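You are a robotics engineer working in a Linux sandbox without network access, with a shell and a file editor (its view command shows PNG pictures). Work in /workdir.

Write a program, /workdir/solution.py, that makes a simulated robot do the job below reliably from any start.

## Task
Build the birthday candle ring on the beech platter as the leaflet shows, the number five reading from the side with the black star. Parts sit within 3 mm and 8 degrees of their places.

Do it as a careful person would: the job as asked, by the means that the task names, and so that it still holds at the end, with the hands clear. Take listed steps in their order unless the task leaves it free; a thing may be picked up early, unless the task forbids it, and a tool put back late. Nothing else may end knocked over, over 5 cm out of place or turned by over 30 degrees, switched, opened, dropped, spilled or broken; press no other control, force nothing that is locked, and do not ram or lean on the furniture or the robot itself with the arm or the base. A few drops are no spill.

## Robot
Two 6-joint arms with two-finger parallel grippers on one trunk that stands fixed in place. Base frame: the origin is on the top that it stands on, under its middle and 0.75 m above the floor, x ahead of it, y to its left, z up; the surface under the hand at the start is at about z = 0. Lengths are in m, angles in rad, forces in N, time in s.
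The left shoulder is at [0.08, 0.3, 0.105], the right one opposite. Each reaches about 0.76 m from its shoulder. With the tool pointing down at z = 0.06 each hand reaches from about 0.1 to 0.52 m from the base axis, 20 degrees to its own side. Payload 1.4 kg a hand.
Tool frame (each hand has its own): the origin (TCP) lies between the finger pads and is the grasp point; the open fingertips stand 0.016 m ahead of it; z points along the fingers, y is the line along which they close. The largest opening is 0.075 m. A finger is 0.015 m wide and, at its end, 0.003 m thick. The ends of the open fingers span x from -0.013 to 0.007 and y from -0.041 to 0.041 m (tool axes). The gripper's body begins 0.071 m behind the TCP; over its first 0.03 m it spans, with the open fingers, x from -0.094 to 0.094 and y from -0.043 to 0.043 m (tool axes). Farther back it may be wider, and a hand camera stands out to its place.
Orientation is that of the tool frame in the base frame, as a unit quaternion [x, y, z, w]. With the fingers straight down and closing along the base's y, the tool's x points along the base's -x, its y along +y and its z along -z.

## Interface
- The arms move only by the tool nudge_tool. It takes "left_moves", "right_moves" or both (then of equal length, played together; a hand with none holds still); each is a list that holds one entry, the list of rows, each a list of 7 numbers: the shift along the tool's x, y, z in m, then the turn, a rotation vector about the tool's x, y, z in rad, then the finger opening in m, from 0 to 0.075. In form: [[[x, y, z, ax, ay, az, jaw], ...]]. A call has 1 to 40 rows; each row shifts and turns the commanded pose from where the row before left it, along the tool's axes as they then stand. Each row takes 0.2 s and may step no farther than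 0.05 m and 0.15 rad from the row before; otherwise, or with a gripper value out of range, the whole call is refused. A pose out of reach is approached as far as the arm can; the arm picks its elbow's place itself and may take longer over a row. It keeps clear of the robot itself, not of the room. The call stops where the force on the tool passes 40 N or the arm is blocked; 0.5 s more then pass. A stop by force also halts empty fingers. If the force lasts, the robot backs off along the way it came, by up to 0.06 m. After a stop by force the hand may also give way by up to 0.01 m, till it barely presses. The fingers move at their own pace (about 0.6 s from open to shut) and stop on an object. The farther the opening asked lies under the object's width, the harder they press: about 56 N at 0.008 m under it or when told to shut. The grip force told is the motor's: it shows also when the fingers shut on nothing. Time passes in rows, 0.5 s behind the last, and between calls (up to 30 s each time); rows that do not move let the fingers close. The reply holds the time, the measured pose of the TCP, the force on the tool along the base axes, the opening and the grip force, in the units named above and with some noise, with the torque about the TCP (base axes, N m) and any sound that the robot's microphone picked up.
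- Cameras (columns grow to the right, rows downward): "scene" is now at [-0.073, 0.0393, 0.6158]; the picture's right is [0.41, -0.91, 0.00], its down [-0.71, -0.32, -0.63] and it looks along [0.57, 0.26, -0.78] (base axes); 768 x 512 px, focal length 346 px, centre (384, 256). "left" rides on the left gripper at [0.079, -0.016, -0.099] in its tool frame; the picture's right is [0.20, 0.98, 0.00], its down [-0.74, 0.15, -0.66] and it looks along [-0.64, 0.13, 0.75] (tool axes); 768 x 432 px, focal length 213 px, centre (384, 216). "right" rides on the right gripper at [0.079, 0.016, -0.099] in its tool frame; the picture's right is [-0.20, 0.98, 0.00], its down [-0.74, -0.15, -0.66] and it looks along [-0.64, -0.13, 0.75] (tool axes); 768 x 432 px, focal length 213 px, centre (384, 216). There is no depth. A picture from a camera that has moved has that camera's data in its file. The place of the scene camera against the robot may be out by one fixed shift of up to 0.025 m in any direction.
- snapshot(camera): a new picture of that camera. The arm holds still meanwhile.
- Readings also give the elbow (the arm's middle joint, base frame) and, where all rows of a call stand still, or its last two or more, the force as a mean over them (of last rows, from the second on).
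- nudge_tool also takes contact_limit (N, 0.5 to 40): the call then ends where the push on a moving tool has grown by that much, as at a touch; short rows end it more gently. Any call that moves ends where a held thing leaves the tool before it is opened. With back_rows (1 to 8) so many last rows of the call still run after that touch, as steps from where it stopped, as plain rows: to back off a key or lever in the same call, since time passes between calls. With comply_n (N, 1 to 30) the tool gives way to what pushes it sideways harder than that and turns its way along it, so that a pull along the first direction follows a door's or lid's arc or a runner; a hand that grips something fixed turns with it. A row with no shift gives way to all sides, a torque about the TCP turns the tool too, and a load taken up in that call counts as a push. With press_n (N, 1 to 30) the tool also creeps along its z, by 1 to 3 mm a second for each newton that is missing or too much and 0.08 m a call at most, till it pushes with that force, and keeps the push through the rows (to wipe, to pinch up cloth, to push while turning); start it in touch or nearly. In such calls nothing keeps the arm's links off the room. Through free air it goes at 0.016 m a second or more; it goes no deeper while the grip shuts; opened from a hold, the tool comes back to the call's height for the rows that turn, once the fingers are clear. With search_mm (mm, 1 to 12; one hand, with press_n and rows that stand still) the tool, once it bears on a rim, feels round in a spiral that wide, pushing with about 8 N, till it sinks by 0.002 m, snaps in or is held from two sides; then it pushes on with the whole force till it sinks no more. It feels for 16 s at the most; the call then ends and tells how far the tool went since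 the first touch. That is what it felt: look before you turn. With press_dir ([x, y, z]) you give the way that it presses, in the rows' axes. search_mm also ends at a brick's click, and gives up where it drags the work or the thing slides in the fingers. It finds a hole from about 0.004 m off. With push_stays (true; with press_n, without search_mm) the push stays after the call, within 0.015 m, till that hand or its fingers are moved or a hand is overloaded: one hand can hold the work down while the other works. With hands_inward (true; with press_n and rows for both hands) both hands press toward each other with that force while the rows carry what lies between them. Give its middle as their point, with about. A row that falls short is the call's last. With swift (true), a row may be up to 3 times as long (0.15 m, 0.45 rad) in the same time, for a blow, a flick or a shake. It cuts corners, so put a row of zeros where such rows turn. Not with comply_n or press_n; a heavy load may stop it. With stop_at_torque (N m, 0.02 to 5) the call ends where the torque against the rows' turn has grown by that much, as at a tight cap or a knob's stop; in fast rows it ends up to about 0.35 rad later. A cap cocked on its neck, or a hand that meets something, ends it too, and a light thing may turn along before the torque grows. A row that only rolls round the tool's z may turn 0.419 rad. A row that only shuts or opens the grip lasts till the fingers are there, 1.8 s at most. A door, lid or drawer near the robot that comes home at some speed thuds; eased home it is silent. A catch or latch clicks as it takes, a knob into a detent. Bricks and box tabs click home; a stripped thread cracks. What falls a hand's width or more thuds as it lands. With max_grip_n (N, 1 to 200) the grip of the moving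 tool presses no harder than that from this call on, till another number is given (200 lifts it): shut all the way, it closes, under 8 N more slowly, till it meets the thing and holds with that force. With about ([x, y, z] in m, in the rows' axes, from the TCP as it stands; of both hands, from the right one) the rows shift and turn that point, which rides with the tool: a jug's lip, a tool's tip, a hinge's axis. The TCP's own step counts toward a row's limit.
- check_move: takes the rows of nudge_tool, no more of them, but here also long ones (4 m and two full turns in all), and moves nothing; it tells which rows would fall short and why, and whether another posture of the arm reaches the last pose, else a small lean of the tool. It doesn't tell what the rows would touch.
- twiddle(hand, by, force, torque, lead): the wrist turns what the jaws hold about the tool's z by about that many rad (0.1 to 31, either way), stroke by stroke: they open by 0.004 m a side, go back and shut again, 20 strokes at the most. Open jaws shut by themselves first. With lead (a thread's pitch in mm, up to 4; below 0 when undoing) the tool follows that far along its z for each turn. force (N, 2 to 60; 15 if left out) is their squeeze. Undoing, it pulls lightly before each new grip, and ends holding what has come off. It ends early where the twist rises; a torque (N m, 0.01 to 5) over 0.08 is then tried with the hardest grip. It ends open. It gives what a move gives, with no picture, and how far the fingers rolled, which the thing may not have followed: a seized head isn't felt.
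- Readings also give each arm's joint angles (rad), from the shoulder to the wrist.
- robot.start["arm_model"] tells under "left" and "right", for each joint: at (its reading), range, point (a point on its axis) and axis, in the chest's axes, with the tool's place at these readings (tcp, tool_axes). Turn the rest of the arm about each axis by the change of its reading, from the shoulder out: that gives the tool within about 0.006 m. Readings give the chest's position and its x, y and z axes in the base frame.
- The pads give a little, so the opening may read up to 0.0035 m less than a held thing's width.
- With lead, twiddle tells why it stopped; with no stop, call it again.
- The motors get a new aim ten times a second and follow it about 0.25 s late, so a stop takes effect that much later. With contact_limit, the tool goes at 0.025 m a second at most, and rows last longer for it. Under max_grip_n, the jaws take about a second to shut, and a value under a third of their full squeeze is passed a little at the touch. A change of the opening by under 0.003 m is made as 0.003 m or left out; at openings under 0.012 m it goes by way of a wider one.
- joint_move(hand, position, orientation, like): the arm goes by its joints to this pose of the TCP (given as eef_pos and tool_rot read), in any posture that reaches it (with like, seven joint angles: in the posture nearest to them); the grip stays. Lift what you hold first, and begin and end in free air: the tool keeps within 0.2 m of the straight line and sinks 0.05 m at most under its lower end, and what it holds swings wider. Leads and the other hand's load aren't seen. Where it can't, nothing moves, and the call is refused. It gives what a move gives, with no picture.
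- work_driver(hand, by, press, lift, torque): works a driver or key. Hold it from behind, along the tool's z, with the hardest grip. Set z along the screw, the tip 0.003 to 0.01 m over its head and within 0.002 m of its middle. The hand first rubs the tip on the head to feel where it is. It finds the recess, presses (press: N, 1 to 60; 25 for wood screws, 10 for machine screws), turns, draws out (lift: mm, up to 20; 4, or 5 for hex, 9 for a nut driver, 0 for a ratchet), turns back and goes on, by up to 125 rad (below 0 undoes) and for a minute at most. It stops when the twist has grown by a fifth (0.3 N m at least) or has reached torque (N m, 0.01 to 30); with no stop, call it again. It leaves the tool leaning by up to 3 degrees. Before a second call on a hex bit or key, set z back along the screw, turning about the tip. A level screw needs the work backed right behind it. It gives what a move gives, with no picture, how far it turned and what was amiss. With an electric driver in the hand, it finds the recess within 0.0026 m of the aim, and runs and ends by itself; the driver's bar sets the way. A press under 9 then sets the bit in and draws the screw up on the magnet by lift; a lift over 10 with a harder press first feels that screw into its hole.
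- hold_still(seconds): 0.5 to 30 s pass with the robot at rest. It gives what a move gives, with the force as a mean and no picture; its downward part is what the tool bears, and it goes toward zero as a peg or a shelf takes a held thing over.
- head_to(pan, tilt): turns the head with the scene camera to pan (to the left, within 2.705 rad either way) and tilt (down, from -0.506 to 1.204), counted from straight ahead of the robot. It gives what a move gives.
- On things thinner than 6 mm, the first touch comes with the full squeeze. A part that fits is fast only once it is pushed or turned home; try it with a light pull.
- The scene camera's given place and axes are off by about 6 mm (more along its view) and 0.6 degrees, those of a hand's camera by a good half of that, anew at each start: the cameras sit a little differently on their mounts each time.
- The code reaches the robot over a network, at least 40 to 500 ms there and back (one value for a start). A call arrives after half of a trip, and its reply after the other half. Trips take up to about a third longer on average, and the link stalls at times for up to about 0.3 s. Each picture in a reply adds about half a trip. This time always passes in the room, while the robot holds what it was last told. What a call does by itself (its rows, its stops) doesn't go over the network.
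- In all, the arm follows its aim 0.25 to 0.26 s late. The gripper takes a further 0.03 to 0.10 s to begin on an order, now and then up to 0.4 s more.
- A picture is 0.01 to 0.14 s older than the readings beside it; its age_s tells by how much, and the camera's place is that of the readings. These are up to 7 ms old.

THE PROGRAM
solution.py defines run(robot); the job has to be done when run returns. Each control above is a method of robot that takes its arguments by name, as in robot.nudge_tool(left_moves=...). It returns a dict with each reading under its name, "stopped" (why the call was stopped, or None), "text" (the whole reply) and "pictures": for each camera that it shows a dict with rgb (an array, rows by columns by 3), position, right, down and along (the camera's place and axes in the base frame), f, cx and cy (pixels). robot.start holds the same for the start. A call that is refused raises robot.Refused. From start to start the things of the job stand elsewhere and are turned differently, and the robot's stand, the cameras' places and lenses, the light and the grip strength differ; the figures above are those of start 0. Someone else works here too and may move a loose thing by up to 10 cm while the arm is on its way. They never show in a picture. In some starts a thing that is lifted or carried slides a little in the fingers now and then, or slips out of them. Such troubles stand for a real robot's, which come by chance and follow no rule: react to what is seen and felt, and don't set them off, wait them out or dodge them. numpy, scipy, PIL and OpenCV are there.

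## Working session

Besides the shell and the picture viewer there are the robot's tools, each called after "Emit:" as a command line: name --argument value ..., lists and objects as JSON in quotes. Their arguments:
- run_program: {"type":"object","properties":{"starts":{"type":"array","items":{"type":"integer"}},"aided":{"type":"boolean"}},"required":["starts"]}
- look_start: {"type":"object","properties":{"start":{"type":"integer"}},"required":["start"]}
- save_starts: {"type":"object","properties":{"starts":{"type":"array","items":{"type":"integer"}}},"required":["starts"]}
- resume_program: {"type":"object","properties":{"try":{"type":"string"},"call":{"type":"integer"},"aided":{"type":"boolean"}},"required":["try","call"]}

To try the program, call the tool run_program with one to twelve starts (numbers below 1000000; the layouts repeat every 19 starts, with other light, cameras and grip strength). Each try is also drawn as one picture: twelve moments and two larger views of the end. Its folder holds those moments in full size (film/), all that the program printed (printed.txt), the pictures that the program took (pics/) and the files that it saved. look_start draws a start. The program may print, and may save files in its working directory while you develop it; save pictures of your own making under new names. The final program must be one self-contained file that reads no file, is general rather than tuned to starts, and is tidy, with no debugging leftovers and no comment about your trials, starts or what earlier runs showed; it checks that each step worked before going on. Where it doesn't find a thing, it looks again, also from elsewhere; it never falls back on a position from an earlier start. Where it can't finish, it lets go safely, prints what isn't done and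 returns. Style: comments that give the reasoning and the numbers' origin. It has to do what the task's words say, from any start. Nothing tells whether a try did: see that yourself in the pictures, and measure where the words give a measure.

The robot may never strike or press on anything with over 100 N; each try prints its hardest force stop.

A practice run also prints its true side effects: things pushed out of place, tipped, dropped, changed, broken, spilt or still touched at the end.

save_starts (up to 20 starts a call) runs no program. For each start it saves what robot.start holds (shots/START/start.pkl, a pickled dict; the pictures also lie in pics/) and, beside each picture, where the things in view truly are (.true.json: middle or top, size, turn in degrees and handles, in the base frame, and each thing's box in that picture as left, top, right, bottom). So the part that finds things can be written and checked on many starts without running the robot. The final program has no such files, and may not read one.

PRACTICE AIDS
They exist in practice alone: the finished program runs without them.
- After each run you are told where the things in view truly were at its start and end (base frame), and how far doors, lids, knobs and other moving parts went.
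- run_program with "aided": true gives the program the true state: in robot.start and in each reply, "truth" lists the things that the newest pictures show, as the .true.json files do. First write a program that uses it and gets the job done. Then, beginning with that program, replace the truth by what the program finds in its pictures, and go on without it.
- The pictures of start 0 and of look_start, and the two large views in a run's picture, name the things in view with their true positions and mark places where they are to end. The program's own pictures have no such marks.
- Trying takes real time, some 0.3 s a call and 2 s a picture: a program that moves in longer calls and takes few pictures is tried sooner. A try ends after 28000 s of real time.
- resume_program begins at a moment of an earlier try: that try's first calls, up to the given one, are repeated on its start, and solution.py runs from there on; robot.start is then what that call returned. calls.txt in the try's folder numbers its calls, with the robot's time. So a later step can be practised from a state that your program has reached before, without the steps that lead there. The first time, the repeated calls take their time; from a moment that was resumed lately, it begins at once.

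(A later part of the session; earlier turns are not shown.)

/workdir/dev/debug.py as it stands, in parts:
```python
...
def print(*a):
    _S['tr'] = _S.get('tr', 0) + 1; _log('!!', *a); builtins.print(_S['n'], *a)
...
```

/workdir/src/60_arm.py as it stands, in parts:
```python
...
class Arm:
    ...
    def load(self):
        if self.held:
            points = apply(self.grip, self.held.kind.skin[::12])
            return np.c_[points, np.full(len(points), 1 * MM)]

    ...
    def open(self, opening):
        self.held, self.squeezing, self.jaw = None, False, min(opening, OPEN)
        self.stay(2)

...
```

```bash
cd /workdir; cat dev/keep.py dev/keep2.py dev/keep3.py dev/z2.py; cat dev/lib.py; cat dev/debug.py
```

```text
exec(open('/workdir/dev/lib.py').read())
import re,collections
R=pickle.load(open('/workdir/runs/020_start95/keep.pkl','rb'))
for r in R:
    m=re.search(r'\(row (\d+): ([^;]*);',r['text']); r['row']=int(m[1]) if m else 99; r['why']=m[2] if m else ''
    r['q']=joints_for(r['hand'],r['poses'])

def boundary(r):
    "the pose at which the robot stops"
    short=float(re.search(r'short by (\S+) m',r['text'])[1]); B=r['poses'][r['row']-1]; A=r['poses'][r['row']-2]
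    return shifted(B,unit((A-B)[:3,3])*short)
if __name__=='__main__':
    ims=[]
    for h in HANDS:
        S=[r for r in R if r['hand']==h and 'body' in r['why'] and r['row']>7]; T=np.array([boundary(r) for r in S])
        P=T[:,:3,3]*1e3-ARM_BASE['left']*(1,1,0)*1e3; tl=180-tilt_of(T)/DEG
        ims+=[scatter(P[:,1],P[:,0],tl,(-180,180,-100,260),h+' xy'),scatter(size(P[:,:2]),P[:,2],tl,title='r z')]
        g=[]
        for r,t in zip(S,T):
            q=joints_for(h,t); fr=arm_frames(h,q); hand=moved_balls(fr[-1],hand_balls(h,r['jaw'])); links=[moved_balls(f,b) for f,b in zip(arm_frames('left',q if h=='left' else r['other']),LINK_BALLS)]
            g.append([pair_clearance(hand,links[0]),pair_clearance(hand,links[1]),(TRUNK.distance(hand[:,:3])-hand[:,3]).min()])
        g=np.array(g)*1e3; ims.append(scatter(g[:,0],g[:,2],g[:,1],title='column / trunk / upper'))
    save('z',ims,3)
__name__='x'; exec(open('/workdir/dev/keep.py').read())
from scipy.optimize import least_squares
rows=[]
for r in R:
    if r['row']<=7: continue
    if r['why']: rows.append((r['hand'],joints_for(r['hand'],boundary(r)),r['jaw'],r['other'],1))
    else: rows.append((r['hand'],r['q'][-1],r['jaw'],r['other'],0))
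H=np.array([x[0] for x in rows]); Q=np.array([x[1] for x in rows]); J=np.array([x[2] for x in rows]); O=np.array([x[3] for x in rows]); Bd=np.array([x[4] for x in rows])==1
left=H=='left'
TOOL=np.where(left[:,None,None],tool_pose('left',Q),tool_pose('right',Q)); FL=arm_frames('left',np.where(left[:,None],Q,O)); FR=arm_frames('right',Q)
for F in (TOOL,*FL,*FR): F[...,:3,3]*=1e3
sg=np.where(left,1,-1)
def seg(P,A,B):
    d=(B-A)[:,None]; t=np.clip(((P-A[:,None])*d).sum(-1)/(d*d).sum(-1),0,1); return size(P-A[:,None]-t[...,None]*d)
def pt(F,p): return F[:,:3,:3]@p+F[:,:3,3]
def dists(x,NH):
    b=x[:24]; h=x[24:].reshape(-1,4); P=[];Rr=[]
    for k,(a,y,z,r) in enumerate(h):
        if k==0: P.append(np.c_[0*J+a,-y*sg,0*J+z]); Rr.append(r)   # camera
        else:
            for s in (1,-1): P.append(np.c_[0*J+a,s*(y+(J*500 if k<=NH else 0*J)),0*J+z]); Rr.append(r)
    P=np.stack(P,1); P=P@np.swapaxes(TOOL[:,:3,:3],1,2)+TOOL[:,None,:3,3]; Rr=np.array(Rr)
    up=seg(P,pt(FL[1],np.array([b[0],0,b[1]])),pt(FL[1],np.array([b[2],0,250])))-b[3]
    sh=seg(P,pt(FL[1],np.array([b[4],b[5],b[6]])),pt(FL[1],np.array([b[4],b[7],b[6]])))-b[8]
    col=seg(P,pt(FL[0],np.array([b[9],0,-100])),pt(FL[0],np.array([b[9],0,b[10]])))-b[11]
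    o=np.maximum(np.stack([P[...,0]-b[12],np.abs(P[...,1]-300)-b[13],P[...,2]-b[14]],-1),-1e3); box=size(np.maximum(o,0))+np.minimum(o.max(-1),0)
    pole=size(P[...,:2]-(b[15],0))-b[16]
    D=np.stack([up,sh,col,box,pole],-1)-Rr[None,:,None]
    W=np.stack([pt(FR[3],np.zeros(3)),pt(FR[4],np.zeros(3)),pt(FR[2],np.array([-30,0,130]))],1)
    arm=np.where(left[:,None],1e3,size(W[...,:2]-(b[15],0))-b[16]-b[17:20])
    return np.c_[D.reshape(len(D),-1),arm]
def res(x,NH,soft,x0):
    D=dists(x,NH); m=D.min(1); d=m-soft*np.log(np.exp(-(D-m[:,None])/soft).sum(1))
    return np.r_[np.where(Bd,d,np.minimum(d,0)),(x-x0)*.05]
hand=[(85,16,-108,35),(0,2,10,12),(-15,6,-15,15),(-30,10,-40,20),(-77,20,-75,32),(-10,20,-75,32),(-44,0,-120,45),(-44,0,-180,45)]
x0=np.r_[0,30,0,38, 0,20,0,-20,44, 0,-50,38, 96,100,25, -10,55, 45,45,40,0,0,0,0, np.ravel(hand)].astype(float); best=None
for t in range(int(sys.argv[2])):
    x=x0+np.random.default_rng(t+int(sys.argv[1])).normal(0,5,len(x0))*(t>0)
    for soft in (4,1.5,.4): s=least_squares(res,x,args=(3,soft,x0),loss='soft_l1',f_scale=2,max_nfev=25); x=s.x
    e=res(x,3,.01,x0)[:len(Q)]; print(t,'%.0f'%s.cost,np.percentile(np.abs(e[Bd]),[50,75,90,97]),flush=True)
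    if best is None or s.cost<best[0]: best=s.cost,x
x=best[1]; pickle.dump(x,open(f'cache/keep{sys.argv[1]}.pkl','wb')); print(x[:4],x[4:9],x[9:12],x[12:15],x[15:20]); print(x[24:].reshape(-1,4))
D=dists(x,3); k=D[Bd].argmin(1); C=np.bincount(k,minlength=D.shape[1]); print(C[:-3].reshape(-1,5),C[-3:])
s=open('/workdir/dev/keep2.py').read(); exec(s[:s.index('def res(')])
x=pickle.load(open('cache/keep0.pkl','rb'))
def model(hand,q,jaw):
    global TOOL,FL,FR,J,left,sg
    left=np.full(len(q),hand=='left'); sg=np.where(left,1,-1); J=np.full(len(q),jaw)
    TOOL=tool_pose(hand,q); FL=arm_frames('left',q if hand=='left' else np.tile(PARKED['left'],(len(q),1))); FR=arm_frames('right',q)
    for F in (TOOL,*FL,*FR): F[...,:3,3]*=1e3
    D=dists(x,3); return D.min(1),D.argmin(1)
for r,mid,hand,q,qo in pickle.load(open('cache/near.pkl','rb')):
    d,k=model(hand,q,.035); d2,k2=model(hand,qo,.035); m=np.minimum(d,d2); print(r,mid*1e3,hand,len(q),(m>0).sum(),(m>5).sum())
    for j in np.argsort(-m)[:5]: print('    ',q[j],'tilt %.0f'%(180-tilt_of(tool_pose(hand,q[j]))/DEG),'%.1f %.1f'%(d[j],d2[j]),divmod(k[j],5),tool_pose(hand,q[j])[:3,3]*1e3)
exec(open('/workdir/dev/lib.py').read())
OUT=[]
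for r in ('019_start95','019_start102'):
  d=run_dir(r); cell=run_cell(d,max(all_views(d)))
  for a in cell.arms: a.q=PARKED[a.hand]
  for p in cell.parts:
    if p.kind is CUP and not p.place:
      print(r,p.middle*1e3,'base',apply(inv(cell.base),p.middle)*1e3,'tilt %.0f'%(tilt_of(p.pose)/DEG))
      H=Holds(CUP); T=p.pose; kind=CUP
      for arm in cell.arms:
        tools=((T@kind.spins)@H.tools[:,None]).reshape(-1,4,4); tilts=np.pi-tilt_of(tools); tools=tools[tilts<85*DEG]; tilts=tilts[tilts<85*DEG]
        out=way_out(tools,kind,T); q=np.array([arm.joints(shifted(tools,s*out)) for s in (0,.5,1)]); room=arm.calibration.room(q).min(0)
        good=room>.02; n0=good.sum()
        if not n0: print('  ',arm.hand,'no reach'); continue
        qq=q[0][good]; links,hand=arm.balls(qq,.035); moving=np.concatenate([links[2],links[3],hand],1)
        B=[b for b in cell.obstacles(p) if b.shape is not TRUNK]+[p]
        env=cell.clearance(moving,B); tr=cell.clearance(moving,[Body(TRUNK,cell.base)])
        coarse = np.concatenate([hand[:, :-len(PALM_BALLS) - 1:10], hand[:, -len(PALM_BALLS) - 1:]], 1)
        own=pair_clearance(coarse, np.concatenate(links[:2], 1)); al=arm.clearance(qq,.035,[])
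        k=env>-.001
        print('  ',arm.hand,'reach',n0,'env ok',k.sum(),'trunk ok',(k&(tr>0)).sum(),'own ok',(k&(own>-.002)).sum(),'arms ok',(k&(al>0)).sum(),'all',(k&(al>0)&(tr>0)).sum())
        if k.any():
            for j in np.flatnonzero(k)[np.argsort(-np.minimum(tr,al)[k])[:4]]: print('      tilt %.0f'%(tilts[good][j]/DEG),qq[j],'room %.2f env %.1f trunk %.1f own %.1f arms %.1f'%(room[good][j],env[j]*1e3,tr[j]*1e3,own[j]*1e3,al[j]*1e3))
            OUT.append((r,p.middle,arm.hand,qq[k],q[2][good][k]))
pickle.dump(OUT,open('cache/near.pkl','wb'))
# loads the program's parts for offline work
import glob,pickle,json,sys,os,time
for _f in sorted(glob.glob('/workdir/src/[1-8]*.py')): exec(compile(open(_f).read(),_f,'exec'))
np.set_printoptions(precision=2,suppress=True,linewidth=170)
def draw(view,bodies,k=2,others=None,col=(0,255,255),im=None):
    if im is None: im=cv2.resize(view.rgb,None,fx=k,fy=k,interpolation=cv2.INTER_CUBIC)
    for b in bodies:
        W,_=view.edges_of(b,others or bodies)
        for x,y in (view.project(W)+.5)*k-.5: cv2.circle(im,(int(x*16),int(y*16)),9,col,-1,cv2.LINE_AA,4)
    return im
def save(name,ims,nc=2):
    h=max(i.shape[0] for i in ims); w=max(i.shape[1] for i in ims); M=np.zeros((h*((len(ims)+nc-1)//nc),w*nc,3),'u1')
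    for n,i in enumerate(ims): M[n//nc*h:n//nc*h+i.shape[0],n%nc*w:n%nc*w+i.shape[1]]=i
    cv2.imwrite('/workdir/v/'+name+'.png',M[...,::-1])
def truth_K(things):
    p=[t for t in things if t['name']=='beech platter'][0]; return level(*p['centre'][:2],0,(p['yaw']+90)*DEG)
def load_survey(start):
    D=pickle.load(open(glob.glob(f'/workdir/runs/0[01]*_start{start}/survey.pkl')[0],'rb')); vs=[]
    for d in D['views']:
        v=View(dict(rgb=d['rgb'],f=d['f'],cx=d['centre'][0]+.5,cy=d['centre'][1]+.5),d['camera'],d['balls'],d['mount'],d['gap']); v.located=d.get('located',True); vs.append(v)
    K=truth_K(D['truth']); things={}
    for t in D['truth']: things[(t['name'],*t['centre'])]=t
    return vs,K,list(things.values()),D['state']
def load_pics(d):
    out=[]
    for f in sorted(glob.glob(d+'/pics/*.json')):
        if f.endswith('true.json') or '/000_' in f: continue
        p=json.load(open(f)); p['rgb']=cv2.imread(f[:-4]+'png')[...,::-1].copy(); p['name']=f[:-5].split('_')[-1]; out.append(p)
    return out
class Replay:
    def __init__(s,st):
        s.dir=glob.glob(f'/workdir/runs/0[01]*_start{st}')[0]; s.pics=load_pics(s.dir); s.k=0; s.start={}
        for h in HANDS:
            T=tool_pose(h,PARKED[h]); s.start.update({h+'_eef_pos':T[:3,3],h+'_tool_rot':Rotation.from_matrix(T[:3,:3]).as_quat(),h+'_finger_gap':.075,h+'_contact_force':[0,0,0],'stopped':None})
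    def nudge_tool(s,**k): return s.start
    def check_move(s,**k): return dict(text='')
    def snapshot(s,camera): s.k+=1; return dict(pictures={camera:s.pics[s.k-1]})
def load_views(st):
    D=pickle.load(open(f'/workdir/cache/views_{st}.pkl','rb')); vs=[]
    for d in D['views']:
        v=View(dict(rgb=d['rgb'],f=d['f'],cx=d['centre'][0]+.5,cy=d['centre'][1]+.5),d['camera'],d['balls'],d['mount'],d['gap']); v.located=d.get('located',True); vs.append(v)
    return vs,D['things'],D['K']
KN={'red ring quarter':RED,'yellow ring quarter':YELLOW,'blue ring quarter':BLUE,'green ring quarter':GREEN,'number five':FIVE,'heart figure':HEART,'tree figure':TREE,'flower figure':FLOWER,'candle cup':CUP,'birthday candle':CANDLE}
def crops(vs,point,bodies=(),n=4,r=.06,px=380):
    out=[]
    for v in sorted([v for v in vs if v.shows(point[None])[0]],key=lambda v:-sharpness(v,point))[:n]:
        w=int(r*v.f/size(point-v.eye)); c=v.project(point); k=px/2/w
        M=np.array([[k,0,px/2-k*c[0]],[0,k,px/2-k*c[1]]]); 
        if v.mount is not None: M=np.array([[-k,0,px/2+k*c[0]],[0,-k,px/2+k*c[1]]])
        im=cv2.warpAffine(v.rgb,M,(px,px),flags=cv2.INTER_CUBIC)
        for b in bodies:
            for x,y in v.project(v.edges_of(b,bodies,1.5)[0])@M[:,:2].T+M[:,2]: cv2.circle(im,(int(x*16),int(y*16)),10,(0,255,255),-1,cv2.LINE_AA,4)
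        out.append(im)
    return out+[np.zeros((px,px,3),'u1')]*(n-len(out))
def sub(f,a,b):
    s=open(f).read(); assert a in s,(f,a); open(f,'w').write(s.replace(a,b))
BYNAME={k.name:k for k in KN.values()}
def run_dir(name): return glob.glob(f'/workdir/runs/*{name}*')[-1]
import functools
@functools.lru_cache(4)
def all_views(d): return {v['number']:v for v in pickle.load(open(d+'/views.pkl','rb'))}
def run_view(d,n):
    "picture number n of a run, as a View with its parts"
    V=all_views(d)[n]
    f=sorted((x for x in glob.glob(d+'/pics/*.json') if '/000_' not in x and 'true' not in x),key=lambda x:int(os.path.basename(x).split('_')[0]))[n-1]
    p=json.load(open(f)); p['rgb']=cv2.imread(f[:-4]+'png')[...,::-1].copy()
    v=View(p,V['camera'],V['balls'],V['mount'],V['gap']); v.pic=p; v.parts=[Part(BYNAME[k],T) for k,T in V['parts']]; v.held=v.parts[V['held'][0]] if V['held'] else None
    v.platter=Body(PLATTER,V.get('platter',np.eye(4))); v.colours=Colours(v,KIT,V['cast']); v.info=V; return v
def zoom(v,point,bodies=(),r=.05,px=560,others=None,col=(0,255,255)):
    w=r*v.f/size(point-v.eye); c=v.project(point); k=px/2/w; s=-1 if v.mount is not None else 1
    M=np.array([[s*k,0,px/2-s*k*c[0]],[0,s*k,px/2-s*k*c[1]]]); im=cv2.warpAffine(v.rgb,M,(px,px),flags=cv2.INTER_CUBIC)
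    for b in bodies:
        for x,y in v.project(v.edges_of(b,others or bodies,1.5)[0])@M[:,:2].T+M[:,2]: cv2.circle(im,(int(x*16),int(y*16)),12,col,-1,cv2.LINE_AA,4)
    return im
def run_cell(d,n,hand='left'):
    "an offline cell in the state of picture n of a run"
    import re
    L=open(d+'/log.txt').read(); m=re.search(r'kit \[(.*?)\] (\S+)',L); V=all_views(d)[n]
    cell=Cell(Replay(19)); cell.base=level(*np.array(m[1].split(),float)*MM,0,float(m[2])*DEG); cell.floor=0
    for a in cell.arms: a.calibration=Calibration(a.hand,cell.base); a.pictures=9
    cell.platter.pose=V['platter']; cell.parts=[Part(BYNAME[k],T) for k,T in V['parts']]
    st=int(d.split('start')[-1]); cell.dish=Body(DISH,pickle.load(open(f'/workdir/cache/dish_{19+st%19}.pkl','rb'))); cell.leaflet=Body(LEAFLET,pickle.load(open(f'/workdir/cache/leaf_{19+st%19}.pkl','rb')))
    for pl in cell.places:
        for p in cell.parts:
            if pl.is_open and p.kind is pl.kind and not p.place and pl.takes(p.pose): pl.part,p.place=p,pl
    arm=cell.working=cell.arms[hand=='right']
    if V['mount'] is not None: arm.q=arm.joints(V['camera']@inv(V['mount']))
    if V['held']: arm.held=cell.parts[V['held'][0]]; arm.grip=inv(arm.tool)@arm.held.pose; arm.jaw=V['gap']
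    return cell
def scatter(x,y,c=None,lim=None,title='',px=430,step=20):
    x,y=np.asarray(x,float),np.asarray(y,float); lim=lim or (x.min()-5,x.max()+5,y.min()-5,y.max()+5); im=np.full((px,px,3),255,'u1')
    X=lambda v:int((v-lim[0])/(lim[1]-lim[0])*px); Y=lambda v:int(px-(v-lim[2])/(lim[3]-lim[2])*px)
    for g in np.arange(np.ceil(lim[0]/step),lim[1]/step)*step: cv2.line(im,(X(g),0),(X(g),px),(220,)*3); cv2.putText(im,'%d'%g,(X(g),px-3),0,.3,(0,0,0))
    for g in np.arange(np.ceil(lim[2]/step),lim[3]/step)*step: cv2.line(im,(0,Y(g)),(px,Y(g)),(220,)*3); cv2.putText(im,'%d'%g,(0,Y(g)),0,.3,(0,0,0))
    c=np.zeros(len(x)) if c is None else np.asarray(c,float); cols=cv2.applyColorMap(((c-c.min())/(np.ptp(c)+1e-9)*255).astype('u1')[None],cv2.COLORMAP_JET)[0][:,::-1]
    for a,b,k in zip(x,y,cols): cv2.circle(im,(X(a),Y(b)),2,tuple(map(int,k)),-1)
    cv2.putText(im,'%s c %.0f..%.0f'%(title,c.min(),c.max()),(25,12),0,.4,(0,0,0)); cv2.rectangle(im,(0,0),(px-1,px-1),(0,0,0)); return im


# ---- development only: logging ----
import time, traceback, builtins, pickle
_L = open('log.txt', 'w'); _S = dict(n=0, pic=0, t=0, view=None)
np.set_printoptions(precision=1, suppress=True, linewidth=200)
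def _log(*a): builtins.print(*a, file=_L, flush=True)
def print(*a):
    _S['tr'] = _S.get('tr', 0) + 1; _log('!!', *a); builtins.print(_S['n'], *a)
def _st(s): return '%s %s' % (s[:3] * 1e3, s[3:] / DEG)
_call = Cell.call
def _c(self, control, **k):
    if _S['n'] > 1500 or _S.get('tr', 0) > 9: raise RuntimeError('dev abort')
    r = _call(self, control, **k); _S['n'] += 1; _S['t'] = r['time_s']
    h = 'right' if 'right_moves' in k else 'left'; a = self.arms[h == 'right']
    o = {x: v for x, v in k.items() if 'moves' not in x and x != 'press_dir'}
    _log('   c%d t%.0f %s rows%d %s tool%s%s gap%.1f F%s %s %s' % (_S['n'], r['time_s'], h[0], len(k.get(h + '_moves', [[]])[0]), o or '', a.tool[:3, 3] * 1e3,
         ' foot%s' % (a.held.pose[:3, 3] * 1e3) if a.held else '', a.gap * 1e3, a.force, (r['stopped'] or '')[:110], r.get('sound', '')))
    if 'search_mm' in k: _log('   ', r['text'].split('time_s')[0])
    return r
Cell.call = _c
_loc = locate_camera
def locate_camera(view, *a):
    f = _loc(view, *a); view.fit = f; return f
def _wl(fn):
    def g(self, *a):
        t = time.process_time(); v = fn(self, *a); _S['n'] += 1; _S['pic'] += 1; _S['view'] = v; v.number = _S['pic']
        _log('  look c%d p%d sup%.2f n%d blur%.2f %s cpu%.1f' % (_S['n'], _S['pic'], v.fit.support, v.fit.count, v.blur, 'trim ' + _st(a[0].trim) if a else 'head', time.process_time() - t), '' if v.located else 'NOT LOCATED')
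        _V.append(dict(number=v.number, call=_S['n'], camera=v.camera, balls=v.balls, mount=v.mount, gap=v.gap, located=v.located, cast=v.colours.cast,
                       parts=[(p.kind.name, p.pose) for p in self.parts], platter=self.platter.pose, held=[self.parts.index(x.held) for x in self.arms if x.held]))
        return v
    return g
_V = []
Cell.look, Cell.look_from_head = _wl(Cell.look), _wl(Cell.look_from_head)
_fk = Cell.find_kit
def _f(self):
    _fk(self); _S['n'] += 1; _S['pic'] += 1; _log('kit', self.base[:2, 3] * 1e3, yaw_of(self.base) / DEG)
Cell.find_kit = _f
_lose = Cell.lose
def _l(self, part):
    _log('LOSE', part.kind.name, part.middle * 1e3, part.place and part.place.name); _lose(self, part)
Cell.lose = _l
_search = Cell.search
def _s(self):
    _log('SEARCH', [k.name for k in self.missing()]); old = list(self.parts); t = time.process_time(); _search(self)
    for p in self.parts:
        if p not in old: _log('  found', p.kind.name, p.middle * 1e3, 'tilt %.0f yaw %.0f sup %.2f paint %.2f' % (tilt_of(p.pose) / DEG, yaw_of(p.pose) / DEG, p.fit.support, p.paint), p.place and p.place.name)
    _log('  still missing', [k.name for k in self.missing()], 'leaflet', self.leaflet.pose[:2, 3] * 1e3, 'dish', self.dish.pose[:2, 3] * 1e3, 'cpu %.0f' % (time.process_time() - t))
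Cell.search = _s
_fits = []
_Fit = Fit.__init__
def _fi(self, *a):
    _Fit(self, *a); _fits.append(self)
Fit.__init__ = _fi
def _wm(fn, who):
    def g(cell, x, view, *a):
        p = who(x)
        if p is None: return fn(cell, x, view, *a)
        T = p.pose; del _fits[:]
        try: return fn(cell, x, view, *a)
        finally:
            _log('  ' + fn.__name__.strip('<lambda>'), p.kind.name if isinstance(p, Part) else 'platter', _st(step_to(T, p.pose)), 'sup', ' '.join('%.2f' % f.support for f in _fits), 'n', _fits[-1].count if _fits else 0, 'at', p.pose[:3, 3] * 1e3, 'tilt %.1f' % (tilt_of(p.pose) / DEG))
            _V[-1]['held'] = [cell.parts.index(x.held) for x in cell.arms if x.held]; _V[-1]['parts'] = [(q.kind.name, q.pose) for q in cell.parts]; _V[-1]['platter'] = cell.platter.pose
    return g
measure = _wm(measure, lambda p: p)
_mh = _wm(lambda c, a, v, s: _mh0(c, a, v, s), lambda a: a.held); _mh0 = measure_held
def measure_held(cell, arm, view, standing=False):
    _L.write('  STAND' if standing else '  air'); _mh(cell, arm, view, standing)
measure_carrier = _wm(measure_carrier, lambda pl: pl.on and pl.on.part)
_take, _put, _release, _push = take, Insertion.run, Insertion.release, Insertion.push
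def take(cell, plan):
    T = plan.start @ plan.hold
    _log('TAKE', plan.part.kind.name, plan.part.middle * 1e3, '->', plan.place.name, plan.arm.hand, 'cost %.1f tooltilt %.0f' % (plan.cost, 180 - tilt_of(T) / DEG), 'spot', plan.spot * 1e3, 'grip', apply(plan.hold, plan.spot) * 1e3, 'cpu %.0f' % time.process_time())
    _take(cell, plan)
def _p(self):
    place = self.place; _log('PUT', place.name, place.pose[:3, 3] * 1e3, 'rim %.1f' % ((place.pose[2, 3] + place.depth) * 1e3)); _put(self)
Insertion.run = _p
def _off(self):
    s = step_to(self.home, self.part.pose); R = self.arm.tool[:3, :3]; y = R[:, 1]; x = np.cross(y, UP)
    return 'off(tool x,y) %.2f %.2f h %.1f rot %s' % (s[:3] @ x * 1e3, s[:3] @ y * 1e3, self.height * 1e3, s[3:] / DEG)
def _pu(self, insist):
    _log('  PUSH', _off(self)); ok = _push(self, insist); _log('  PUSHED', ok, _off(self)); return ok
Insertion.push = _pu
_rim = Insertion.learn_from_rim
def _ri(self):
    _log('  RIM', _off(self)); _rim(self); _log('  RIM learnt', _off(self))
Insertion.learn_from_rim = _ri
def _re(self):
    _log('RELEASE held-home', _st(step_to(self.home, self.part.pose))); _release(self)
Insertion.release = _re
_is = seen_pose
def seen_pose(cell, part, guesses, views, least):
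    del _fits[:]; T = _is(cell, part, guesses, views, least); f = _fits[0]
    _log('  seated', part.kind.name, T is not None, 'sup', ' '.join('%.2f' % g.support for g in _fits), 'n', f.count, _st(step_to(part.kind.alike(guesses[0], f.pose), f.pose if T is None else T)))
    if len(views) > 1:
        N = cell.platter.pose; q = place = part.place; chain = np.eye(4)
        while q.on: chain = q.seat @ chain; q = q.on
        m = step_to(place.kind.alike(N @ chain, f.pose), f.pose); _S.setdefault('worst', []).append((size(m[:3]) * 1e3, size(m[3:]) / DEG, place.name))
    return T
_barred = Arm.is_barred
def _b(self, path):
    r = _barred(self, path); _S['n'] += 1
    if r: _log('  BARRED', self.hand)
    return r
Arm.is_barred = _b
_run = run
def run(robot):
    try: _run(robot)
    except Exception: _log(traceback.format_exc()); builtins.print(traceback.format_exc()[-600:])
    if 'worst' in _S: w = _S['worst'][-18:]; builtins.print('worst %.1f mm %s;' % max(w)[::2], '%.1f deg %s' % max(x[1:] for x in w))
    pickle.dump(_V, open('views.pkl', 'wb')); builtins.print('calls', _S['n'], 'pics', _S['pic'], 'time', _S['t'], 'cpu %.0f' % time.process_time())
```

```bash
cd /workdir; ls runs/019_start95 runs/019_start102; grep -n -E "TAKE|BARRED|!!|kit|found cup" runs/019_start95/log.txt | head -70
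```

```text
runs/019_start102:
calls.txt
film
film.png
log.txt
pics
printed.txt
solution.py
views.pkl

runs/019_start95:
calls.txt
film
film.png
log.txt
pics
printed.txt
solution.py
views.pkl
3:kit [-327.  -154.8] -0.9696510424292569
31:  found cup [-109.8  318.2   24.3] tilt 0 yaw -0 sup 0.86 paint 0.68 None
32:  found cup [-174.8  123.2   13.2] tilt 0 yaw 3 sup 0.87 paint 0.86 None
33:  found cup [-192.5  327.8   13.2] tilt 0 yaw 8 sup 0.80 paint 0.87 None
34:  found cup [-174.9  190.2   13.2] tilt 0 yaw -1 sup 0.85 paint 0.84 None
35:  found cup [-187.8  233.7   13.3] tilt 0 yaw -1 sup 0.87 paint 0.77 None
45:TAKE red quarter [  12.6 -235.1   19.9] -> red quarter left cost 1.5 tooltilt 15 spot [ 0.   0.  11.5] grip [ 7.  0. 10.] cpu 24
98:TAKE yellow quarter [ 92.6 235.2  20. ] -> yellow quarter left cost 1.4 tooltilt 15 spot [ 0.   0.  11.5] grip [ 7.  0. 10.] cpu 28
103:!! yellow quarter: the yellow quarter isn't where it was
115:TAKE yellow quarter [ 87.3 174.5  20.1] -> yellow quarter left cost 1.4 tooltilt 15 spot [ 0.   0.  11.5] grip [ 7.  0. 10.] cpu 31
168:TAKE blue quarter [  92.6 -235.2   19.8] -> blue quarter left cost 2.4 tooltilt 23 spot [ 1.   0.  13.5] grip [ 7.  0. 10.] cpu 35
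215:TAKE green quarter [ 12.5 235.1  20. ] -> green quarter left cost 1.4 tooltilt 15 spot [ 0.   0.  11.5] grip [ 7.  0. 10.] cpu 39
253:TAKE five [ 175.6 -183.5   24.7] -> top left cost 23.5 tooltilt 33 spot [ 1.   0.  13.5] grip [ 0.  0. 18.] cpu 58
304:TAKE five [ 30.4 301.   17.6] -> top left cost 13.4 tooltilt 23 spot [ 1.   0.  13.5] grip [ 0.  -0.6 73. ] cpu 67
349:TAKE five [ 79.2 169.6  49.7] -> five left cost 1.3 tooltilt 0 spot [-2.   0.   8.5] grip [ 0.  0. 54.] cpu 70
390:TAKE cup [-192.5  327.8   13.2] -> cup at 22.5 degrees left cost 0.6 tooltilt 0 spot [ 0.   0.  11.5] grip [ 0.   0.  19.5] cpu 79
435:TAKE cup [-109.8  318.2   24.3] -> cup at -22.5 degrees left cost 0.6 tooltilt 0 spot [ 0.   0.  11.5] grip [ 0.   0.  19.5] cpu 85
474:TAKE cup [-187.8  233.7   13.3] -> cup at 67.5 degrees left cost 1.1 tooltilt 15 spot [ 0.   0.  11.5] grip [ 0.   0.  19.5] cpu 92
514:TAKE cup [-174.9  190.2   13.2] -> cup at -67.5 degrees left cost 2.4 tooltilt 22 spot [ 1.   0.  13.5] grip [ 0.   0.  19.5] cpu 98
515:  BARRED left
516:  BARRED left
517:  BARRED left
518:  BARRED left
519:  BARRED left
520:  BARRED left
521:  BARRED left
522:  BARRED left
523:!! cup at -67.5 degrees: there is no free way for the left arm
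525:TAKE cup [-175.   190.2   13.2] -> cup at -67.5 degrees left cost 22.4 tooltilt 22 spot [ 1.   0.  13.5] grip [ 0.   0.  19.5] cpu 105
526:  BARRED left
527:  BARRED left
528:  BARRED left
529:  BARRED left
530:  BARRED left
531:  BARRED left
532:  BARRED left
533:  BARRED left
534:!! cup at -67.5 degrees: there is no free way for the left arm
535:TAKE cup [-175.   190.2   13.2] -> cup at -67.5 degrees left cost 42.4 tooltilt 22 spot [ 1.   0.  13.5] grip [ 0.   0.  19.5] cpu 111
536:  BARRED left
537:  BARRED left
538:  BARRED left
539:  BARRED left
540:  BARRED left
541:  BARRED left
542:  BARRED left
543:  BARRED left
544:!! cup at -67.5 degrees: there is no free way for the left arm
545:TAKE cup [-175.   190.2   13.2] -> cup at -67.5 degrees left cost 62.4 tooltilt 22 spot [ 1.   0.  13.5] grip [ 0.   0.  19.5] cpu 119
546:  BARRED left
547:  BARRED left
548:  BARRED left
549:  BARRED left
550:  BARRED left
551:  BARRED left
552:  BARRED left
553:  BARRED left
554:!! cup at -67.5 degrees: there is no free way for the left arm
555:TAKE cup [-175.   190.2   13.2] -> cup at -67.5 degrees left cost 82.4 tooltilt 22 spot [ 1.   0.  13.5] grip [ 0.   0.  19.5] cpu 127
556:  BARRED left
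557:  BARRED left
558:  BARRED left
559:  BARRED left
560:  BARRED left
561:  BARRED left
562:  BARRED left
563:  BARRED left
564:!! cup at -67.5 degrees: there is no free way for the left arm
565:TAKE cup [-175.   190.2   13.2] -> cup at -67.5 degrees left cost 102.4 tooltilt 22 spot [ 1.   0.  13.5] grip [ 0.   0.  19.5] cpu 136
566:  BARRED left
```

```bash
cd /workdir; grep -n -E "TAKE|BARRED|!!|kit|found cup" runs/019_start102/log.txt | cut -c1-200 | head -60; ls shots/0 shots/0/pics shots/7/pics
```

```text
3:kit [-303.3  -39.9] -0.2574799628467268
28:  found cup [-188.6  178.8   12. ] tilt 90 yaw -7 sup 0.61 paint 0.93 None
29:  found cup [-179.   331.2   13.2] tilt 0 yaw -5 sup 0.90 paint 0.81 None
30:  found cup [171.9 -49.1  11.9] tilt 90 yaw 17 sup 0.69 paint 0.81 None
31:  found cup [-183.9  117.1   13.1] tilt 0 yaw -4 sup 0.85 paint 0.86 None
32:  found cup [-155.9  237.1   24.1] tilt 0 yaw -3 sup 0.85 paint 0.77 None
42:TAKE red quarter [  20.8 -202.3   19.9] -> red quarter left cost 3.0 tooltilt 22 spot [ 1.   0.  13.5] grip [ 5.2 17.3 10. ] cpu 27
86:TAKE yellow quarter [ 92.4 234.9  20. ] -> yellow quarter left cost 1.5 tooltilt 15 spot [ 0.   0.  11.5] grip [ 7.  0. 10.] cpu 30
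139:TAKE blue quarter [ 128.5 -217.3   19.9] -> blue quarter right cost 3.0 tooltilt 15 spot [ 0.   0.  11.5] grip [ 7.  0. 10.] cpu 33
207:TAKE green quarter [ 12.6 234.9  20. ] -> green quarter left cost 1.9 tooltilt 15 spot [ 0.   0.  11.5] grip [ 7.  0. 10.] cpu 40
254:TAKE five [-132.   -95.    50.1] -> five left cost 1.4 tooltilt 7 spot [-2.   0.   8.5] grip [ 0.  0. 54.] cpu 44
312:TAKE cup [-183.9  117.1   13.1] -> cup at 22.5 degrees left cost 0.7 tooltilt 0 spot [ 0.   0.  11.5] grip [ 0.   0.  19.5] cpu 54
349:TAKE cup [-179.   331.2   13.2] -> cup at -22.5 degrees left cost 1.1 tooltilt 15 spot [ 0.   0.  11.5] grip [ 0.   0.  19.5] cpu 61
350:  BARRED left
351:  BARRED left
352:  BARRED left
353:  BARRED left
354:  BARRED left
355:  BARRED left
356:  BARRED left
357:  BARRED left
358:!! cup at -22.5 degrees: there is no free way for the left arm
360:TAKE cup [-155.9  237.1   24.1] -> cup at -22.5 degrees left cost 1.4 tooltilt 15 spot [ 1.   0.  13.5] grip [ 0.   0.  19.5] cpu 65
371:!! cup at -22.5 degrees: the cup has slipped out
382:  found cup [-154.   237.4   24.1] tilt 0 yaw -1 sup 0.85 paint 0.86 None
384:TAKE cup [-179.   331.2   13.2] -> cup at -22.5 degrees left cost 2.2 tooltilt 30 spot [ 0.   0.  11.5] grip [ 0.   0.  19.5] cpu 75
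385:  BARRED left
386:  BARRED left
387:  BARRED left
388:  BARRED left
389:  BARRED left
390:  BARRED left
391:  BARRED left
392:  BARRED left
393:!! cup at -22.5 degrees: there is no free way for the left arm
394:TAKE cup [-154.   237.4   24.1] -> cup at -22.5 degrees left cost 2.3 tooltilt 30 spot [ 0.   0.  11.5] grip [ 0.   0.  19.5] cpu 79
437:TAKE cup [171.9 -49.1  11.9] -> top left cost 10.4 tooltilt 23 spot [ 0.   0.  11.5] grip [ 0.   0.  19.5] cpu 101
485:TAKE cup [ 80.7 180.8  22.9] -> cup at 67.5 degrees left cost 3.8 tooltilt 38 spot [ 1.   0.  13.5] grip [ 0.   0.  19.5] cpu 106
534:TAKE cup [-188.6  178.8   12. ] -> top right cost 11.7 tooltilt 17 spot [ 1.   0.  13.5] grip [ 0.   0.  19.5] cpu 122
547:!! cup at -67.5 degrees: the hand met something
549:TAKE cup [-188.8  178.1   12. ] -> top right cost 11.6 tooltilt 17 spot [ 1.   0.  13.5] grip [ 0.   0.  19.5] cpu 136
550:!! cup at -67.5 degrees: there is no free way for the right arm
551:TAKE cup [-188.8  178.1   12. ] -> top left cost 14.1 tooltilt 21 spot [ 1.   0.  13.5] grip [ 0.  0. 15.] cpu 152
554:  BARRED left
555:  BARRED left
556:  BARRED left
557:  BARRED left
558:  BARRED left
559:  BARRED left
560:  BARRED left
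561:  BARRED left
562:!! cup at -67.5 degrees: there is no free way for the left arm
563:TAKE cup [-179.   331.2   13.2] -> cup at -67.5 degrees left cost 21.1 tooltilt 15 spot [ 0.   0.  11.5] grip [ 0.   0.  19.5] cpu 167
564:  BARRED left
565:  BARRED left
566:  BARRED left
567:  BARRED left
568:  BARRED left
569:  BARRED left
570:  BARRED left
shots/0:
pics
start.pkl

shots/0/pics:
000_left.json
000_left.png
000_left.true.json
000_right.json
000_right.png
000_right.true.json
000_scene.json
000_scene.png
000_scene.true.json

shots/7/pics:
000_left.json
000_left.png
000_left.true.json
000_right.json
000_right.png
000_right.true.json
000_scene.json
000_scene.png
000_scene.true.json
```

View /workdir/shots/0/pics/000_scene.png

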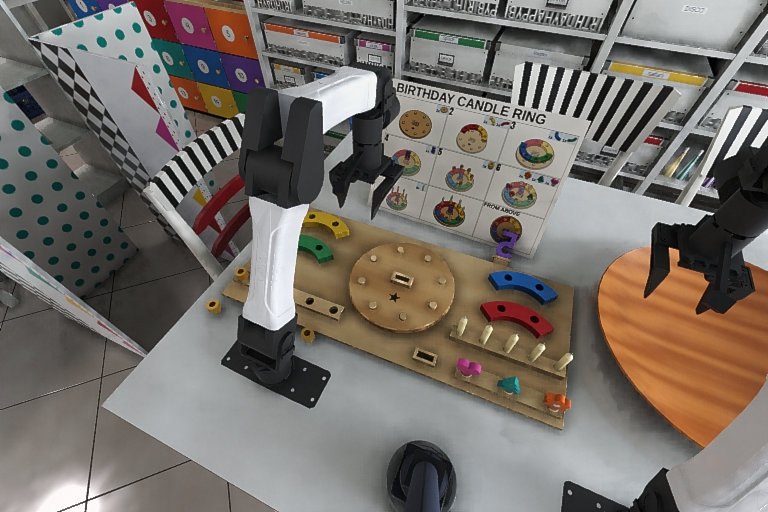

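View /workdir/shots/7/pics/000_scene.png

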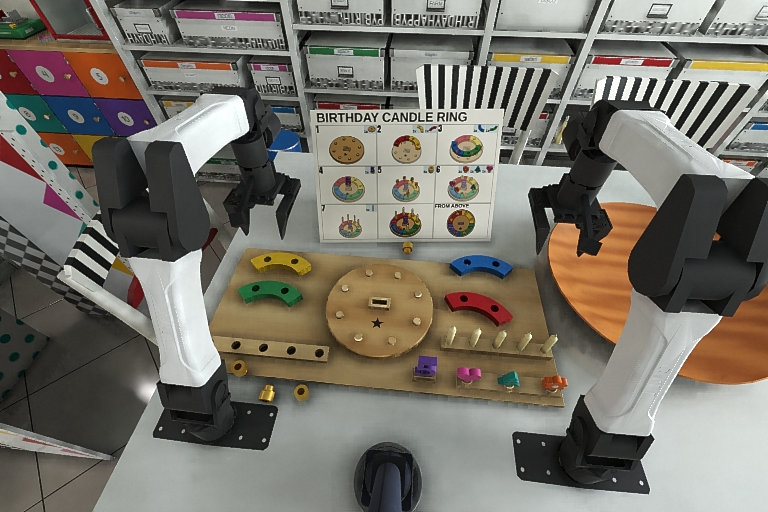

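```bash
cd /workdir; python3 - <<'E'
import json,glob,numpy as np
for s in range(19):
    T={}
    for f in glob.glob(f'shots/{s}/pics/*.true.json'):
        D=json.load(open(f)); D=D if isinstance(D,list) else D.get('things',D)
        for t in D:
            T[(t['name'],*t['centre'])]=t
    near=[(k[0],k[1],k[2],round(np.hypot(k[1]-.06,abs(k[2])-.3),3)) for k in T if np.hypot(k[1]-.06,abs(k[2])-.3)<.16 or np.hypot(k[1],k[2])<.16]
    pl=[k for k in T if 'platter' in k[0]]
    print(s,pl[0][1:3] if pl else '',near)
E
cat dev/keep_run.py
```

```text
0 (0.313, 0.155) [('candle cup', 0.135, 0.274, np.float64(0.079))]
1 (0.3, 0.445) []
2 (0.315, 0.366) []
3 (0.3, 0.345) []
4 (0.312, 0.348) []
5 (0.3, 0.445) [('heart figure', 0.168, 0.275, np.float64(0.111))]
6 (0.32, 0.355) []
7 (0.3, 0.045) [('candle cup', 0.111, 0.224, np.float64(0.092)), ('candle cup', 0.116, 0.162, np.float64(0.149)), ('candle cup', 0.144, 0.282, np.float64(0.086)), ('tree figure', 0.168, -0.198, np.float64(0.149))]
8 (0.3, 0.445) []
9 (0.306, 0.353) [('candle cup', 0.088, 0.454, np.float64(0.157))]
10 (0.3, 0.345) [('candle cup', 0.115, 0.444, np.float64(0.154))]
11 (0.304, 0.456) [('heart figure', 0.174, 0.285, np.float64(0.115))]
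12 (0.32, 0.371) [('candle cup', 0.079, 0.452, np.float64(0.153))]
13 (0.3, 0.345) []
14 (0.3, 0.445) [('heart figure', 0.168, 0.275, np.float64(0.111))]
15 (0.305, 0.451) [('heart figure', 0.174, 0.28, np.float64(0.116))]
16 (0.3, 0.345) []
17 (0.311, 0.355) []
18 (0.3, 0.345) []


import pickle,re
def run(robot):
    cell=Cell(robot); rng=np.random.default_rng(1); R=[]
    L,Rt=cell.arms
    ready={'left':np.array([0,.2,1.9,1.0,0,0]),'right':np.array([0.5,.2,1.5,1.3,0,0])}
    def go(arm,q): arm.send(tool_pose(arm.hand,arm.path([arm.q,q],.024)))
    def probe(arm,A,B,jaw):
        qa=joints_for(arm.hand,A); lead=tool_pose(arm.hand,np.linspace(arm.q,qa,7)[1:]); line=straight(A,B,size((A-B)[:3,3])/33.9,1)[1:]
        if joint_room(joints_for(arm.hand,np.array(line))).min()<.02 or joint_room(qa)<.02: return False
        rows=rows_along([tool_pose(arm.hand,arm.q),*lead,*line],jaw)
        try: t=robot.check_move(**{arm.hand+'_moves':[rows]})['text']
        except robot.Refused as e: t='refused '+str(e)
        R.append(dict(hand=arm.hand,poses=np.array([*lead,*line]),jaw=jaw,text=t,other=arm.other.q.copy())); return True
    def targets(hand,test):
        while True:
            q=rng.uniform(JOINT_MIN+.03,JOINT_MAX-.03,(200000,6)); q[:,0]*=.75; T=tool_pose(hand,q)
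            k=(tilt_of(T)>105*DEG)&(T[:,2,3]>.012)&(T[:,2,3]<.05)&test(T[:,:3,3]-ARM_BASE['left'])
            yield from T[k]
    go(Rt,PARKED['right']*(0,1,1,1,1,1)); go(Rt,PARKED['right']); go(L,ready['left'])
    n=0
    for T in targets('left',lambda p:(size(p[:,:2])<.125)&(p[:,0]>0)):
        w=T[:3,3]-T[:3,:3]@TOOL_FROM_WRIST-ARM_BASE['left']
        if size(w[:2])<.09: continue
        out=unit(w*(1,1,0))
        n+=probe(L,shifted(T,.11*out+(0,0,rng.choice([0,0,.04]))),shifted(T,-.02*out*rng.integers(2)),rng.choice([.035,.035,.0,.07]))
        if n>=900: break
    n=0
    for T in targets('left',lambda p:(size(p[:,:2])<.17)&(size(p[:,:2])>.07)&(p[:,0]>.02)):
        n+=probe(L,shifted(T,.09*UP),shifted(T,-.01*UP),.035)
        if n>=250: break
    go(L,PARKED['left']*(0,1,1,1,1,1)); go(L,PARKED['left']); go(Rt,PARKED['right']*(0,1,1,1,1,1)); go(Rt,ready['right']); n=0
    for T in targets('right',lambda p:(size(p[:,:2])<.17)&(p[:,0]>0)):
        n+=probe(Rt,shifted(T,(.07,-.07,.03)),shifted(T,(-.02,0,0)),.035)
        if n>=450: break
    pickle.dump(R,open('keep.pkl','wb')); print(len(R),sum("body" in r['text'] for r in R),sum("refused" in r['text'] for r in R))
```

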